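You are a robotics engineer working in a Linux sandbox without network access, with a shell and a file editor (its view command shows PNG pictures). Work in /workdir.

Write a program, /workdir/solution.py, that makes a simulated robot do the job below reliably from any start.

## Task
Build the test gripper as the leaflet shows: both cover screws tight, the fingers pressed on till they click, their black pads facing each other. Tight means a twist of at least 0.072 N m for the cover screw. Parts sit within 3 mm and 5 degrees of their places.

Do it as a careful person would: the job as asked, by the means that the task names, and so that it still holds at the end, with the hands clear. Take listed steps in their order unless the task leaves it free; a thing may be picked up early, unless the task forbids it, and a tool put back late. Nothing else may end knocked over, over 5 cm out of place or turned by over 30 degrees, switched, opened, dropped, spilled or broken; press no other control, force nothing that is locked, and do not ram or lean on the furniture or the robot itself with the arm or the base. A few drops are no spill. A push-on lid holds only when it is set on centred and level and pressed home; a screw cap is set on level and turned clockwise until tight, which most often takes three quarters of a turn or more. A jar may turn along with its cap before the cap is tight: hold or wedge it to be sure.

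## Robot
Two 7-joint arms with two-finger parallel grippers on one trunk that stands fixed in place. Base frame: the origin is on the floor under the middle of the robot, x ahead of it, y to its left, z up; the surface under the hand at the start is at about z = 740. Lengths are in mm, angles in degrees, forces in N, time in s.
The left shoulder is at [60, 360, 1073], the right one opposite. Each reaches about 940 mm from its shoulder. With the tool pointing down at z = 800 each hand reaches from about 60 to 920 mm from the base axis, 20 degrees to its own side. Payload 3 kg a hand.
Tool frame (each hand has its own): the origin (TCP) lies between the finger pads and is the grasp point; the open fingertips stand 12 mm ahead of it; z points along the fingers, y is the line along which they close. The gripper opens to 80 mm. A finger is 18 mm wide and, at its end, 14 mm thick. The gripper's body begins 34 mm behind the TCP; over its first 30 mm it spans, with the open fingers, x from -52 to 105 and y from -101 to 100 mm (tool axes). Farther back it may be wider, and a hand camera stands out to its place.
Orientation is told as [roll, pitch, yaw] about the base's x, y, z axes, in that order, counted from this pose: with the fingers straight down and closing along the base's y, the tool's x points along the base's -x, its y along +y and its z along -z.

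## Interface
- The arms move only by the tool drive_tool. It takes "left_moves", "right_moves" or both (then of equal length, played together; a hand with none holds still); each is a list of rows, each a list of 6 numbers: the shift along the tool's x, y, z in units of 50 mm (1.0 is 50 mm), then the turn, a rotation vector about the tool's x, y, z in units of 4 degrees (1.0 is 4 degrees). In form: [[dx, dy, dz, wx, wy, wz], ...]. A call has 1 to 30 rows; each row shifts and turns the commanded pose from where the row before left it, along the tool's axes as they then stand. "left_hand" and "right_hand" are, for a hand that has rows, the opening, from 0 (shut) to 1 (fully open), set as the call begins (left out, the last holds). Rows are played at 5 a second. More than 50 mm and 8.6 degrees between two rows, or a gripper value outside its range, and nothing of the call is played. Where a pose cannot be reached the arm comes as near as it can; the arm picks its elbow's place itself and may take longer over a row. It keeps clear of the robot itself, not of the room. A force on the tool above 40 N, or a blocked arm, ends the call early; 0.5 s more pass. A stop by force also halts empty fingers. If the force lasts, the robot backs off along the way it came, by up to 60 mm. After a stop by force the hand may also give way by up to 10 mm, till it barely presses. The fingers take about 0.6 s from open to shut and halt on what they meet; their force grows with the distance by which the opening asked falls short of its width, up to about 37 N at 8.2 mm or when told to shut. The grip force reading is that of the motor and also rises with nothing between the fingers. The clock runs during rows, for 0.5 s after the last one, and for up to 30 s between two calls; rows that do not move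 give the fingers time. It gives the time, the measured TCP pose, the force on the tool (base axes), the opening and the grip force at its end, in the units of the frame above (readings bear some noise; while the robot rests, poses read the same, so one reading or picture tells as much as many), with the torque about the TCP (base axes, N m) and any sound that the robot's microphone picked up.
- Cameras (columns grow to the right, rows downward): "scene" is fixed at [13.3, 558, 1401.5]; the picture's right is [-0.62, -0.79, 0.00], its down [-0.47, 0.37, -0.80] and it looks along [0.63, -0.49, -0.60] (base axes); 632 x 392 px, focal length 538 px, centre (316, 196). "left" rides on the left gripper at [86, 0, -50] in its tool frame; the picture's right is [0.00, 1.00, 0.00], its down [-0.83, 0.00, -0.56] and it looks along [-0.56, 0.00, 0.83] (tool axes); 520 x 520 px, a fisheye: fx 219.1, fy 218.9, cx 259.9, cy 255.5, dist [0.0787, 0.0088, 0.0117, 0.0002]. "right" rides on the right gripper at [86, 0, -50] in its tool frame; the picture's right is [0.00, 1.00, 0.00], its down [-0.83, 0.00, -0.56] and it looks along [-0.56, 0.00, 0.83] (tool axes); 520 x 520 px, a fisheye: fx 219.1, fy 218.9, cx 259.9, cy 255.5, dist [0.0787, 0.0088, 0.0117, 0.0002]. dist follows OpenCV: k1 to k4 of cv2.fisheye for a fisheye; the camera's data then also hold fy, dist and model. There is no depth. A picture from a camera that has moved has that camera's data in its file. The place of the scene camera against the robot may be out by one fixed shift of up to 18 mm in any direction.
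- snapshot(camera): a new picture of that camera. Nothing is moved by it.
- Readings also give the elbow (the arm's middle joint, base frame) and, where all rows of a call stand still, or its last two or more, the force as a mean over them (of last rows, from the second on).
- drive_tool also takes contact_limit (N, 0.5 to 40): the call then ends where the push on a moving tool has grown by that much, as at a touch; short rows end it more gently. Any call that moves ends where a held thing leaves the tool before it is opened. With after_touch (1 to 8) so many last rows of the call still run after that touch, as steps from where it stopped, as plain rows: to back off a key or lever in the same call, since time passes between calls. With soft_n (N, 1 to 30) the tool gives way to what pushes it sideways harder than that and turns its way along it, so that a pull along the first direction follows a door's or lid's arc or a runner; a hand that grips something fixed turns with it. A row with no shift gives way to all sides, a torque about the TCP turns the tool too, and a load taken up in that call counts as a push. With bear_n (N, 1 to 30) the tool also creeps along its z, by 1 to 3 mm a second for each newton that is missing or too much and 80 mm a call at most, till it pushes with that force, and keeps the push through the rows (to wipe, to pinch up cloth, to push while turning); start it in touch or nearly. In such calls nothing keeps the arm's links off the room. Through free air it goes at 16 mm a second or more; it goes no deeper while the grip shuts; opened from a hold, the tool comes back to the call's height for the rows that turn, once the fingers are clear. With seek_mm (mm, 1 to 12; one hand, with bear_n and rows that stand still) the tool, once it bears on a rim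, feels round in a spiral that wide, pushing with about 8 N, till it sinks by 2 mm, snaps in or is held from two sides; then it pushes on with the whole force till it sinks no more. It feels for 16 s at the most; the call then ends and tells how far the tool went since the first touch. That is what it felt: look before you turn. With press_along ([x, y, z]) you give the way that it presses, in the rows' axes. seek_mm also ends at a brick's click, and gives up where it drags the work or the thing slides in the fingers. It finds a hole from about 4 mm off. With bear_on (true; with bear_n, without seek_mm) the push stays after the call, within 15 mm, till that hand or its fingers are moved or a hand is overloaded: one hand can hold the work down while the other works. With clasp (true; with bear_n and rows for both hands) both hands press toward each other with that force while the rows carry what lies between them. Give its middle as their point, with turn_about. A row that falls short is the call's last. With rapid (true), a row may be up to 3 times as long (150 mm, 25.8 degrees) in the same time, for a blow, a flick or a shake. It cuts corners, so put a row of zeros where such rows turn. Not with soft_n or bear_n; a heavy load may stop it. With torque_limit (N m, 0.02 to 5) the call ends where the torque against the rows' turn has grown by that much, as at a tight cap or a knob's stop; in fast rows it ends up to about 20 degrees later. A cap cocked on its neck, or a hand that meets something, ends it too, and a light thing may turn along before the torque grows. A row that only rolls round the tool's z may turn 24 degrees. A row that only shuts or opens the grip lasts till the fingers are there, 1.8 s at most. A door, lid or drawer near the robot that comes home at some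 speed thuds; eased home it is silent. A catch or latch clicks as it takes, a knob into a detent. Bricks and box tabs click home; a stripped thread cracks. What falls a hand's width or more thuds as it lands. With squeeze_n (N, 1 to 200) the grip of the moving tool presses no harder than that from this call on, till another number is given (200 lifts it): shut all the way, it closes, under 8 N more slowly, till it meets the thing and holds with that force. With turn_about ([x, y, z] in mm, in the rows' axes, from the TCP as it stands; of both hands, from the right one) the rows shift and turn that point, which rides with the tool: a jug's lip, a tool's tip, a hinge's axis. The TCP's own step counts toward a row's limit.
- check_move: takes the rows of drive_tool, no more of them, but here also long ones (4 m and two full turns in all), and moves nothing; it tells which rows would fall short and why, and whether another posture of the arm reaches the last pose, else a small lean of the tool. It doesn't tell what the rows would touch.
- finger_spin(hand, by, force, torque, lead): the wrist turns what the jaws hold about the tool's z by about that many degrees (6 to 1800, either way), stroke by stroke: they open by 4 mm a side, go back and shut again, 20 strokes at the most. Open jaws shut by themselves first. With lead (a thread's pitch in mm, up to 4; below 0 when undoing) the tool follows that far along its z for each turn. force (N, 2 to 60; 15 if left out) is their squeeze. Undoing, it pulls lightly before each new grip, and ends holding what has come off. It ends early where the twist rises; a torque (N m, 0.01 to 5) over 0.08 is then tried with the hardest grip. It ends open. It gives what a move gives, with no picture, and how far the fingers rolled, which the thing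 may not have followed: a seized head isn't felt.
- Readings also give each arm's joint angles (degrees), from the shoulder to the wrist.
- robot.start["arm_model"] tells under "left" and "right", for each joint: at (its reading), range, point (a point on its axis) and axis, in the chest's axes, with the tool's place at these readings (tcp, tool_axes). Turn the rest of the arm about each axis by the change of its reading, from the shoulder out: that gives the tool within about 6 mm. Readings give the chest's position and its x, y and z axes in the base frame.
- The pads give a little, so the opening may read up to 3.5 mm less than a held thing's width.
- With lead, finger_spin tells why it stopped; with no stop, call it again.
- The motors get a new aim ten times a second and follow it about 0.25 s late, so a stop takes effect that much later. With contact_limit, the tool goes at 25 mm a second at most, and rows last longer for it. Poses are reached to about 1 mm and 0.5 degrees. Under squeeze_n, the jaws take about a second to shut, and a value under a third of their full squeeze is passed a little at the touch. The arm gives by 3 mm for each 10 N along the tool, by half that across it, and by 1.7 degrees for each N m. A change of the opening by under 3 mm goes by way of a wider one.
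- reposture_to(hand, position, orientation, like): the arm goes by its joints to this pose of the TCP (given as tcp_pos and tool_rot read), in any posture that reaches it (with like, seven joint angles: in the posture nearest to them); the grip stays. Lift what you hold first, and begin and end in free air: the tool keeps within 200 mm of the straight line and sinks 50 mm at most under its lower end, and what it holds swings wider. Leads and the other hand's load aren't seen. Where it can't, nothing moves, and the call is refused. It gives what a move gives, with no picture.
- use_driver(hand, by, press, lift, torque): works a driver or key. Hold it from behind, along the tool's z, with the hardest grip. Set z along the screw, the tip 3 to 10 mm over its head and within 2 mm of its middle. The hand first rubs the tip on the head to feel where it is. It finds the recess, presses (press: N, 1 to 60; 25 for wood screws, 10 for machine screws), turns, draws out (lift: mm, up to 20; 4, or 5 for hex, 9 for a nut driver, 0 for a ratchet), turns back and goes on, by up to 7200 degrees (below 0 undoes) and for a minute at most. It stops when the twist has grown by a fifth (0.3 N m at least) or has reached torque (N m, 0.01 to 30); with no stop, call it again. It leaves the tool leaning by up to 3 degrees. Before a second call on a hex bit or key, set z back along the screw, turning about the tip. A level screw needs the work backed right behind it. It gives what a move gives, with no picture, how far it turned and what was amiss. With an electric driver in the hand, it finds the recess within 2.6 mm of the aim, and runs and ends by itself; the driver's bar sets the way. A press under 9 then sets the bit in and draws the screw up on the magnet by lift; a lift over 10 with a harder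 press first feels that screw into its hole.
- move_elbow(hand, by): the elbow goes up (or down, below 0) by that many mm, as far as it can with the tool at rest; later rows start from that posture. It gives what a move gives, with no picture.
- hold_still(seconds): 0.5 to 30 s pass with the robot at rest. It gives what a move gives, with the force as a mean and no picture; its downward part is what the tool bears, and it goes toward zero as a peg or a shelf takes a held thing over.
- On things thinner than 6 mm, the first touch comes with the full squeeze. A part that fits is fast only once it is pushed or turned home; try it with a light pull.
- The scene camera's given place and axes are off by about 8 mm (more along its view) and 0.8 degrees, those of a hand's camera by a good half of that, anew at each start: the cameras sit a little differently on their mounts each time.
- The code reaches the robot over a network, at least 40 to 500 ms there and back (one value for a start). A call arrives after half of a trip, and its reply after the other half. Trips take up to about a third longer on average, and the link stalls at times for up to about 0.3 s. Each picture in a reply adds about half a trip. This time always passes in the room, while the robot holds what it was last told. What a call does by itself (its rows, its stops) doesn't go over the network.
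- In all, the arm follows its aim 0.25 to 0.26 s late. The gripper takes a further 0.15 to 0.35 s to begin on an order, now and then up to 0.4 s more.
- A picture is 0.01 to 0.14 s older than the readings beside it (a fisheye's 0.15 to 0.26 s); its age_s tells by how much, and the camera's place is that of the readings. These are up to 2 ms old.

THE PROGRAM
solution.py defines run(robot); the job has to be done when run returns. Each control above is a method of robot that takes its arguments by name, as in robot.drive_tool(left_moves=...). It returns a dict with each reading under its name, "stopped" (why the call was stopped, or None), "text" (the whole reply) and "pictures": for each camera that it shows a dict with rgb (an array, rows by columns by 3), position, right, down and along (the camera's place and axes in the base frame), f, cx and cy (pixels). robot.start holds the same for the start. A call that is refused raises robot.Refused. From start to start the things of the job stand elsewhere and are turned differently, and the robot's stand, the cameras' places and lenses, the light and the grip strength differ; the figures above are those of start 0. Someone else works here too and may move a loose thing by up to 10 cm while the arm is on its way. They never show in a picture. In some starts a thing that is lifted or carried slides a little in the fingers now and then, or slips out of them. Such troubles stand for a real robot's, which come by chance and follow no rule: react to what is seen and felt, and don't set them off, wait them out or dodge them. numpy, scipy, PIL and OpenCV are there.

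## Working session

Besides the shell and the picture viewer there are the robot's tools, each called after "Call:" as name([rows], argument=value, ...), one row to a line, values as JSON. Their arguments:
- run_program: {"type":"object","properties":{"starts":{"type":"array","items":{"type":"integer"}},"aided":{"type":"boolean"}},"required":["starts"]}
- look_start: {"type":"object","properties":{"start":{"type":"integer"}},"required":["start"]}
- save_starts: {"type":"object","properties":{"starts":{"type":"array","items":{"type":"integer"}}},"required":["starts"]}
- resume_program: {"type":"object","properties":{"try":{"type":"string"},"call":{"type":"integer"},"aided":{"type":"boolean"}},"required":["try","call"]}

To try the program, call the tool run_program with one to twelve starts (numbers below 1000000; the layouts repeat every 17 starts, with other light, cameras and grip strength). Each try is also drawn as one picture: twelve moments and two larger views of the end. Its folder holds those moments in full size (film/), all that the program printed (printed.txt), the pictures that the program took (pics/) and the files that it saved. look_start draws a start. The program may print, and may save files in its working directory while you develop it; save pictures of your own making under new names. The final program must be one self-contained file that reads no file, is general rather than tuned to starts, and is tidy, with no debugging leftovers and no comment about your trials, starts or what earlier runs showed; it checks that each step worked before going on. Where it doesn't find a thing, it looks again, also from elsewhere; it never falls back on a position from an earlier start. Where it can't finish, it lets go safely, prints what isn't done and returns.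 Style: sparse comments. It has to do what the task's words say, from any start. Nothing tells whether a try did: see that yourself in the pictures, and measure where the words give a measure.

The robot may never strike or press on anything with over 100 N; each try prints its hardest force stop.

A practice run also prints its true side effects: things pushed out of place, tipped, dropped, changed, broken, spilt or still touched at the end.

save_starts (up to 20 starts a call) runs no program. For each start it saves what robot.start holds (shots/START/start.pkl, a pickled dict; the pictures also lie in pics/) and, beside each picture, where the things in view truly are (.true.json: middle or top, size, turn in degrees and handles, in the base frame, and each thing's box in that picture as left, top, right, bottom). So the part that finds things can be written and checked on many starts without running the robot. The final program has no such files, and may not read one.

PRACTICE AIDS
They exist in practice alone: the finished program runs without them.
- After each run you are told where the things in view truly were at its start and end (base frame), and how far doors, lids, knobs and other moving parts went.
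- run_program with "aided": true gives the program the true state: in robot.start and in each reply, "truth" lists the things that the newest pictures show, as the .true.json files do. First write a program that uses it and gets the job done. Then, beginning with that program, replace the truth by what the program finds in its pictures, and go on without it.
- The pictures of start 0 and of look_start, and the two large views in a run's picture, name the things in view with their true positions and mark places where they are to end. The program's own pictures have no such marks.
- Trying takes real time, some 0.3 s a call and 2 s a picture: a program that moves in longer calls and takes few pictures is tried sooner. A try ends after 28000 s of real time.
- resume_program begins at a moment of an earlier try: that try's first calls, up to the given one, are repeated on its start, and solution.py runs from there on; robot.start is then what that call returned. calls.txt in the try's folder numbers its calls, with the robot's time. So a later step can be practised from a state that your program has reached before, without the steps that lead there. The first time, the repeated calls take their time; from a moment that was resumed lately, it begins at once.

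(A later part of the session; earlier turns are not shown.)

Call:
run_program(starts=[0,1,2,8], aided=true)

```text
start 0: the program ran to its end; ended at 1488 s after 720 calls; force stops 0; side effects: none; picture: runs/026_start0/film.png
truly, at the start (base frame, mm): gripper body middle [655.0, -81.0, 776.0], turned -180.0 degrees; pinion middle [698.0, 45.0, 755.0], turned -175.0 degrees; red cover middle [640.0, -230.0, 761.0], turned -90.0 degrees; jaw rack middle [477.0, 299.0, 763.0], turned -156.0 degrees; jaw rack middle [641.0, 134.0, 767.0], turned -160.0 degrees; gripper finger middle [634.0, 67.0, 783.0], turned -148.0 degrees; cover screw middle [430.0, -98.0, 759.0], turned 1.0 degrees; gripper finger middle [645.0, 314.0, 773.0], turned -7.0 degrees; cover screw middle [536.0, 55.0, 759.0], turned -106.0 degrees; kit screwdriver middle [470.0, -200.0, 765.0], turned -90.0 degrees; gripper kit board middle [545.0, -30.0, 749.0], turned -90.0 degrees; leaflet middle [884.0, -83.0, 873.0], turned -83.0 degrees
truly, at the end (base frame, mm): gripper body middle [453.0, -14.0, 776.0], turned 176.0 degrees; red cover middle [453.0, -14.0, 799.0], turned -4.0 degrees; jaw rack middle [438.0, -13.0, 801.0], turned -4.0 degrees; gripper finger middle [487.0, -16.0, 836.0], turned 176.0 degrees; cover screw middle [510.0, -18.0, 797.0], turned -39.0 degrees; gripper finger middle [420.0, -12.0, 836.0], turned -4.0 degrees; cover screw middle [396.0, -10.0, 797.0], turned 171.0 degrees; kit screwdriver middle [470.0, -201.0, 765.0], turned -91.0 degrees
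done 15

start 1: the program ran to its end; ended at 2042 s after 857 calls; force stops 0; side effects: grip driver is still touched; picture: runs/026_start1/film.png
truly, at the start (base frame, mm): gripper body middle [595.0, -126.0, 776.0], turned -89.0 degrees; pinion middle [522.0, -39.0, 755.0], turned 32.0 degrees; red cover middle [649.0, -325.0, 761.0], turned -89.0 degrees; jaw rack middle [461.0, 164.0, 767.0], turned 31.0 degrees; jaw rack middle [442.0, -138.0, 767.0], turned 21.0 degrees; gripper finger middle [612.0, 54.0, 783.0], turned 160.0 degrees; cover screw middle [722.0, -229.0, 743.0], turned 60.0 degrees; gripper finger middle [723.0, 2.0, 773.0], turned -80.0 degrees; cover screw middle [688.0, -87.0, 759.0], turned 125.0 degrees; kit screwdriver middle [479.0, -299.0, 765.0], turned -89.0 degrees; gripper kit board middle [550.0, -127.0, 749.0], turned -89.0 degrees
truly, at the end (base frame, mm): gripper body middle [463.0, 38.0, 776.0], turned -151.0 degrees; red cover middle [462.0, 38.0, 799.0], turned -151.0 degrees; jaw rack middle [449.0, 30.0, 801.0], turned 29.0 degrees; jaw rack middle [477.0, 46.0, 801.0], turned -152.0 degrees; gripper finger middle [612.0, 54.0, 783.0], turned 160.0 degrees; cover screw middle [413.0, 10.0, 800.0], turned 64.0 degrees; gripper finger middle [723.0, 2.0, 773.0], turned -80.0 degrees; kit screwdriver middle [409.0, 13.0, 914.0], turned 156.0 degrees; gripper kit board middle [550.0, -127.0, 749.0], turned -89.0 degrees
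the screw does not sit in its place; trying again
the screw does not sit in its place; trying again
the right arm did not get there: stopped in row 15 (right hand): the held thing left the tool; the commanded pose is now the measured one; trying again
a screw does not get tight; trying again
ABORTED by watchdog

start 2: the program ran to its end; ended at 1428 s after 692 calls; force stops 0; side effects: none; picture: runs/026_start2/film.png
truly, at the start (base frame, mm): gripper body middle [560.0, -131.0, 776.0], turned 121.0 degrees; pinion middle [500.0, 165.0, 749.0], turned 3.0 degrees; red cover middle [648.0, -353.0, 761.0], turned -89.0 degrees; jaw rack middle [606.0, 127.0, 767.0], turned -29.0 degrees; jaw rack middle [723.0, -158.0, 762.0], turned 112.0 degrees; gripper finger middle [633.0, -1.0, 783.0], turned 137.0 degrees; cover screw middle [534.0, -287.0, 759.0], turned 48.0 degrees; gripper finger middle [754.0, 70.0, 751.0], turned -92.0 degrees; kit screwdriver middle [478.0, -326.0, 765.0], turned -89.0 degrees; gripper kit board middle [550.0, -155.0, 749.0], turned -89.0 degrees; leaflet middle [897.0, -33.0, 873.0], turned -86.0 degrees
truly, at the end (base frame, mm): gripper body middle [456.0, -73.0, 776.0], turned -180.0 degrees; red cover middle [457.0, -73.0, 799.0], turned 1.0 degrees; gripper finger middle [490.0, -73.0, 836.0], turned -180.0 degrees; gripper finger middle [423.0, -73.0, 836.0], turned 0.0 degrees; cover screw middle [399.0, -73.0, 797.0], turned -16.0 degrees; kit screwdriver middle [480.0, -326.0, 765.0], turned -90.0 degrees; gripper kit board middle [550.0, -155.0, 749.0], turned -89.0 degrees
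done 15

start 8: the program ran to its end; ended at 1482 s after 760 calls; force stops 0; side effects: none; picture: runs/026_start8/film.png
truly, at the start (base frame, mm): gripper body middle [534.0, -10.0, 776.0], turned -90.0 degrees; pinion middle [443.0, -85.0, 755.0], turned -120.0 degrees; red cover middle [640.0, -280.0, 761.0], turned -90.0 degrees; jaw rack middle [696.0, 186.0, 767.0], turned -45.0 degrees; jaw rack middle [543.0, 117.0, 767.0], turned 160.0 degrees; gripper finger middle [369.0, 121.0, 773.0], turned 28.0 degrees; gripper finger middle [395.0, 64.0, 783.0], turned 37.0 degrees; kit screwdriver middle [470.0, -250.0, 765.0], turned -90.0 degrees; gripper kit board middle [545.0, -80.0, 749.0], turned -90.0 degrees
truly, at the end (base frame, mm): gripper body middle [535.0, -4.0, 776.0], turned 171.0 degrees; red cover middle [535.0, -4.0, 799.0], turned 171.0 degrees; jaw rack middle [550.0, -7.0, 801.0], turned 171.0 degrees; gripper finger middle [567.0, -10.0, 836.0], turned 170.0 degrees; cover screw middle [479.0, 5.0, 797.0], turned -86.0 degrees; gripper finger middle [502.0, 1.0, 836.0], turned -9.0 degrees; kit screwdriver middle [472.0, -252.0, 765.0], turned -91.0 degrees
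the cover does not sit in its place; trying again
the work is not where it was; trying again
done 15
```

```bash
cd /workdir; head -14 /tmp/top.txt; for s in 0 1 2 8; do tail -1 runs/026_start$s/log.txt; done; sed -n '/===== 9/,$p' runs/026_start2/log.txt | grep -v "hover\|grasped" | cut -c1-230 | sed 's/np.float64//g'
```

```text
%Cpu(s):  2.2 us,  2.2 sy,  0.0 ni, 91.1 id,  2.2 wa,  0.0 hi,  0.0 si,  2.2 st 
MiB Mem :   3987.2 total,   3429.7 free,    372.7 used,    444.9 buff/cache     
MiB Swap:      0.0 total,      0.0 free,      0.0 used.   3614.5 avail Mem 

  PID USER      PR  NI    VIRT    RES    SHR S  %CPU  %MEM     TIME+ COMMAND
    1 root      10 -10   65520  13604  10056 S   0.0   0.3   1:00.78 process_a+
    2 root      20   0       0      0      0 S   0.0   0.0   0:00.00 kthreadd
    3 root      20   0       0      0      0 S   0.0   0.0   0:00.00 pool_work+
    4 root       0 -20       0      0      0 I   0.0   0.0   0:00.00 kworker/R+
    5 root       0 -20       0      0      0 I   0.0   0.0   0:00.00 kworker/R+
               total        used        free      shared  buff/cache   available
Mem:            3987         372        3429          13         444        3614
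%Cpu(s):  0.0 us,  2.5 sy,  0.0 ni, 97.5 id,  0.0 wa,  0.0 hi,  0.0 si,  0.0 st 
MiB Mem :   3987.2 total,   2923.5 free,    849.6 used,    474.1 buff/cache     
 720 1487 end cpu 73 wall 2279
 857 2042     aborted
 692 1428 end cpu 70 wall 2187
 760 1482 end cpu 71 wall 2392
 382  628 ===== 9 tighten the screws cpu 48 wall 922
 388  639       locate screwdriver 0.45 [ 478.97 -427.15  757.82] yaw -89.4 tilt 87.1 err [-0.1  0.7 -2. ] true yaw -89 tilt 0
 388  639   plan screwdriver right price 16.4 grip 0 w32 open 48 lean 3>90 [ 520.   -230.    845.11] yaw -90.0 tilt 0.0
 402  659   hand over from right
 413  674     hold screwdriver 0.54 moved [-0.8 -0.   0.8] [ 0.  -1.1 -0. ] gap 31.1 origin [139.3  -0.1   5.1] err [-0.2  3.6  0.8] 
 421  680     hold screwdriver 0.53 moved [-0.2 -0.   0.1] [-0.1 -0.1  0. ] gap 31.2 origin [139.1  -0.1   5.5] err [0.3 3.6 1.7] 
 431  700   drive
 436  708     hold screwdriver 0.64 moved [ 0.2 -0.   0.2] [ 0.4 -0.3  0.1] gap 32.8 origin [ -0.9  -1.4 174.6] err [-3.8  0.2  0.9] 
 436  708     track 0.68 moved [ 1.  -1.4] 1.0 [457.39 -73.86 796.11] yaw 179.5 tilt 0.0
 438  712     screws z [(-4.3), (-3.0)] ['err [ 1.4 -0.4 -1.2] true yaw 14 tilt 0', 'err [115.4  -1.3   0.1] true yaw 14 tilt 0']
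 439  768     ! use_dr ['turned: 121.0'] [401.6 -76.9 988.9] F [-0.4 -0.1 -0.8]
 446  780     hold screwdriver 0.68 moved [ 0.  -0.   0.2] [-0.4 -0.2  0.1] gap 32.7 origin [ -1.5  -0.3 174.8] err [-4.  -0.2  1.4] 
 446  780     track 0.69 moved [-0.  -0.1] 0.0 [457.38 -73.93 796.11] yaw 179.6 tilt 0.0
 452  787     screws z [(-4.9), (-3.0)] ['err [ 1.4 -0.5 -0.8] true yaw -29 tilt 0', 'err [115.4  -1.3   1.1] true yaw -29 tilt 0']
 453  836     ! use_dr ['turned: 677.0'] [396.1 -71.5 986.6] F [ 0.4  0.2 -1.3]
 460  848     hold screwdriver 0.67 moved [ 0.  -0.  -0.2] [-0.1  0.8 -0.1] gap 32.4 origin [  1.   -0.1 174.6] err [-3.8 -0.3  1.8] 
 460  848     track 0.68 moved [-0.1  0. ] 0.1 [457.26 -73.89 796.11] yaw 179.4 tilt 0.0
 466  856     screws z [(-6.1), (-3.0)] ['err [ 1.3 -0.3  0. ] true yaw -31 tilt 0', 'err [115.3  -1.4   3.1] true yaw -31 tilt 0']
 467  915     ! use_dr ['turned: 958.0'] [397.1 -71.  984. ] F [-1.  -0.6 -0.4]
 475  928     hold screwdriver 0.69 moved [ 0.2 -0.  -0.4] [ 0.3  2.1 -0.1] gap 32.3 origin [  7.4  -1.1 174.1] err [-3.5 -0.7  1.4] 
 475  928     track 0.68 moved [-0.  -0.2] 0.1 [457.26 -74.06 796.11] yaw 179.5 tilt 0.0
 481  935     screws z [(-8.2), (-3.0)] ['err [ 1.2 -0.6 -0. ] true yaw 57 tilt 0', 'err [115.3  -1.5   5.1] true yaw 57 tilt 0']
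 482  950     ! use_dr ['turned: 19.0', 'stopped: the twist has grown'] [401.9 -74.5 978.8] F [ 0.2  1.  -0.2]
 488  958     track 0.68 moved [0.  0.2] 0.2 [457.27 -73.9  796.11] yaw 179.4 tilt 0.0
 488  958   driven [57.  -0.  -8.5] err [ 1.2 -0.2 -0.4] true yaw -16 tilt 0
 488  958   drive
 494  964     hold screwdriver 0.71 moved [-1.   0.   0.6] [-0.1  0.9 -0.1] gap 32.2 origin [  9.2  -0.9 174.5] err [-3.7  0.1  1.5] 
 494  964     track 0.69 moved [-1.1  0.9] 1.1 [456.15 -72.95 796.11] yaw -179.6 tilt 0.0
 499  971     screws z [(-8.5), (-3.7)] ['err [ 0.1 -0.4 -0.4] true yaw -16 tilt 0', 'err [ 0.2 -0.5 -0.6] true yaw 48 tilt 0']
 500 1036     ! use_dr ['turned: 919.0'] [510.7 -70.9 987. ] F [-0.6  0.5 -1.2]
 506 1046     hold screwdriver 0.70 moved [ 0.3  0.  -0.2] [-0.2  1.2 -0.2] gap 31.4 origin [ 13.   -0.2 174.1] err [-3.   0.3  1.4] 
 506 1046     track 0.67 moved [-0.1 -0.2] 0.0 [456.03 -73.12 796.11] yaw -179.6 tilt 0.0
 512 1054     screws z [(-8.5), (-3.8)] ['err [ 0.  -0.6 -0.4] true yaw -16 tilt 0', 'err [ 0.  -0.7  1.3] true yaw 164 tilt 0']
 513 1110     ! use_dr ['turned: 1018.0'] [510.8 -70.8 984.6] F [-0.7 -0.5 -0.3]
 520 1122     hold screwdriver 0.69 moved [-0.1  0.   0.1] [-0.1  1.9 -0.2] gap 31.5 origin [ 18.6   0.1 173.7] err [-2.8  0.   1.1] 
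 520 1122     track 0.68 moved [0.4 0.1] 0.1 [456.47 -73.   796.11] yaw -179.5 tilt 0.0
 526 1129     screws z [(-8.5), (-6.3)] ['err [ 0.4 -0.5 -0.4] true yaw -16 tilt 0', 'err [114.5   0.5   1.8] true yaw -16 tilt 0']
 527 1156     ! use_dr ['turned: 204.0', 'stopped: the twist has grown'] [514.6 -71.9 978.9] F [0.1 0.6 0.5]
 533 1161     track 0.68 moved [ 0.1 -0. ] 0.0 [456.55 -73.   796.11] yaw -179.5 tilt 0.0
 533 1161   driven [-57.    0.   -7.9] err [ 0.6 -0.5  0.2] true yaw 15 tilt 0
 533 1161   hand over from left
 544 1180     hold screwdriver 0.69 moved [ 0.5  0.  -0.4] [-0.1  0.7 -0.1] gap 31.5 origin [ 21.4   0.4 173.1] err [0.1 4.  1.2] 
 552 1186     hold screwdriver 0.70 moved [ 0.3  0.  -0.2] [ 0.  -0.   0.1] gap 31.5 origin [ 21.5   0.5 172.9] err [0.  4.3 1.7] 
 565 1212     ! drive_ ['row 4 (right hand): touch'] [ 477.2 -286.3  765.5] F [0.7 0.2 0.4]
 567 1215 ===== 10 put the screwdriver back cpu 60 wall 1919
 574 1226     locate screwdriver 0.50 [ 478.76 -427.61  757.86] yaw -90.7 tilt 87.3 err [ 0.   0.3 -2.3] true yaw -90 tilt 0
 574 1226 ===== 11 line the racks up cpu 62 wall 1933
 583 1243   track 0.70 moved [0.3 0.3] 0.2 [456.85 -72.73 796.11] yaw -179.7 tilt 0.0
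 583 1243 centred [(34.3), (-35.1)] ['err [0.  0.2 0.1] true yaw 1 tilt 0', 'err [ 0.4 -0.6  0.1] true yaw 180 tilt 0']
 583 1243 ===== 12 press the first finger on cpu 63 wall 1951
 589 1254       locate finger 0.72 [634.09  -1.35 750.16] yaw 136.7 tilt 0.1 err [0.1 0.5 0.2] true yaw 137 tilt 0
 589 1254   plan finger right price 0.4 grip 0 w19 open 35 lean 0>0 [491.95 -72.53 803.11] yaw -179.7 tilt 0.0
 607 1277     track 0.82 moved [-0.4  0. ] 0.1 [456.43 -72.71 796.11] yaw -179.6 tilt 0.0
 614 1286     ! drive_ ['heard: snap'] [489.  -72.8 846.9] F [0.  1.6 2.6]
 614 1286   inserted [ 0.09  0.16 -0.25] yaw -0.3 tilt 0.2 F [0.  1.6 2.6]
 623 1301   track 0.64 moved [0.3 0.1] 0.0 [456.75 -72.64 796.11] yaw -179.6 tilt 0.0
 623 1301   seated True finger [ 0.8  0.5 -0.3] 0.9 m 0.69 err [-0.3 -0.1 -0.2] true yaw -180 tilt 0
 623 1301 ===== 13 press the second finger on cpu 65 wall 2026
 631 1316       locate finger 0.69 [721.38  72.53 752.64] yaw -92.6 tilt 87.4 err [ 0.3 -0.2  0.1] true yaw -92 tilt 93
 631 1316   plan finger left price 15.8 grip 0 w19 open 35 lean 3>90 [520.    97.36 974.11] yaw 180.0 tilt 0.0
 646 1338   hand over from left
 663 1378     track 0.72 moved [-0.  -0.2] 0.0 [456.71 -72.84 796.11] yaw -179.6 tilt 0.0
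 667 1386     ! drive_ ['heard: snap', 'row 4 (right hand): touch'] [426.5 -72.7 854.6] F [-0.1 -0.9  1.2]
 667 1386   inserted [-0.01  0.53 -0.24] yaw 0.1 tilt 0.3 F [-0.1 -0.9  1.2]
 676 1398   track 0.68 moved [ 0.5 -0.5] 0.1 [457.22 -73.37 796.11] yaw -179.5 tilt 0.0
 676 1398   seated True finger [-0.6  0.8  0.1] 0.8 m 0.65 err [0.7 0.1 0.2] true yaw 0 tilt 0
 676 1398 ===== 14 line the fingers up cpu 69 wall 2156
 685 1413   track 0.67 moved [-0.5  0.5] 0.0 [456.7  -72.84 796.11] yaw -179.6 tilt 0.0
 685 1413 centred [(-34.8), (35.0)] ['err [0.2 0.4 0.1] true yaw -180 tilt 0', 'err [-0.1 -0.1  0.1] true yaw 0 tilt 0']
 685 1413   recover
 692 1428 end cpu 70 wall 2187
```

View /workdir/runs/026_start2/film.png

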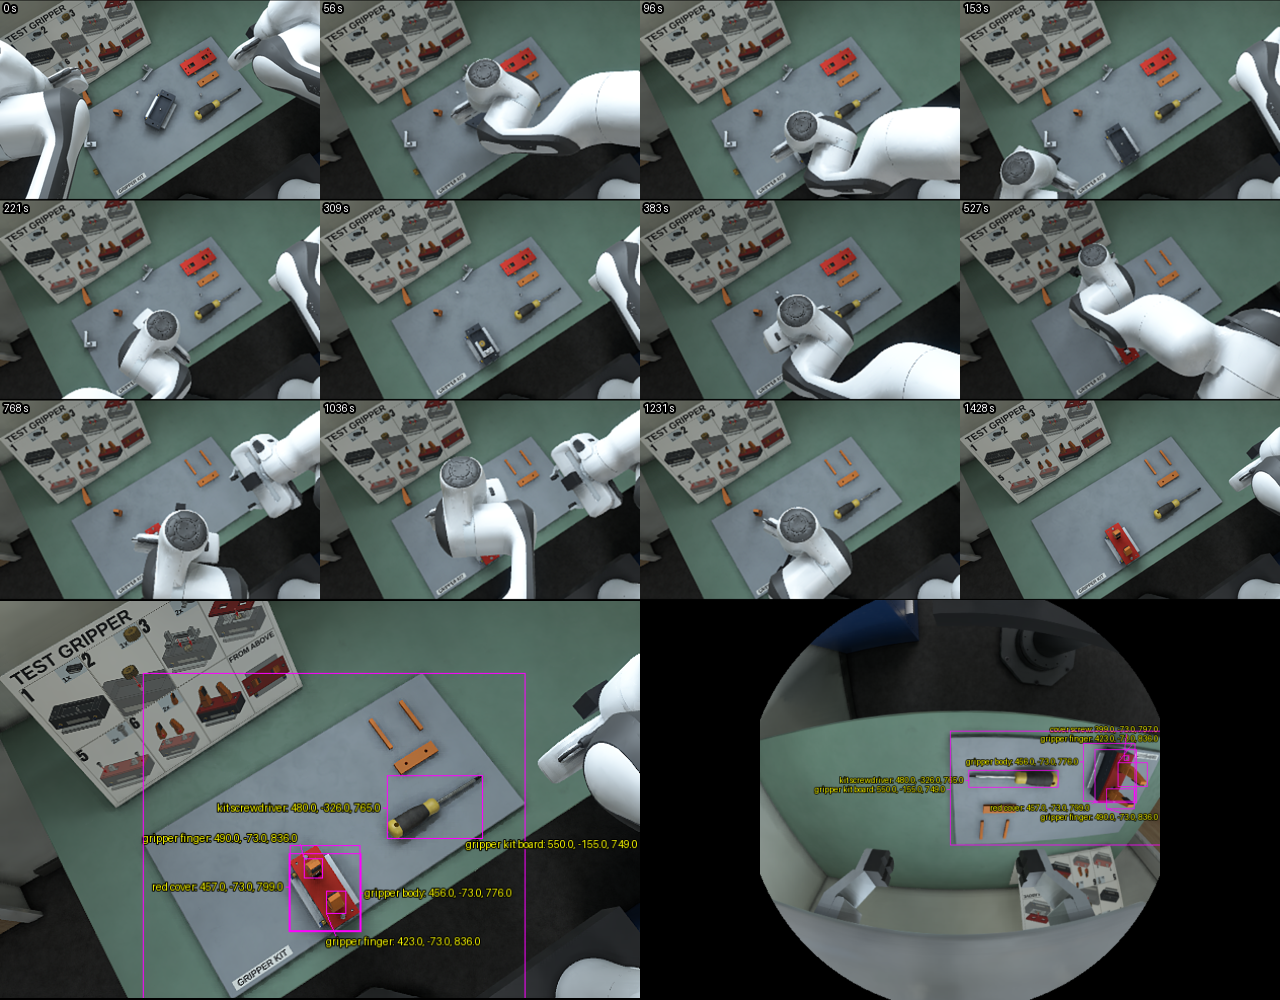

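```bash
cd /workdir; wc -l src/*.py dev/*.py; ls runs | tail
```

```text
   179 src/a_geom.py
    88 src/b_shapes.py
   289 src/c_vision.py
   200 src/d_arm.py
   218 src/e_bench.py
   112 src/f_crew.py
   147 src/g_grips.py
   222 src/h_hands.py
   270 src/i_build.py
    74 dev/base.py
    11 dev/e1.py
    16 dev/e2.py
     4 dev/ed.py
    32 dev/ex.py
   131 dev/harness.py
    10 dev/lib.py
    23 dev/mock.py
     5 dev/sheet.py
    17 dev/t_close.py
    16 dev/t_find.py
    38 dev/t_plan.py
    53 dev/t_screw.py
    98 dev/tools.py
     8 dev/v4.py
  2261 total
023_start9
024_start12
024_start3
024_start8
025_start3
025_start7
026_start0
026_start1
026_start2
026_start8
```

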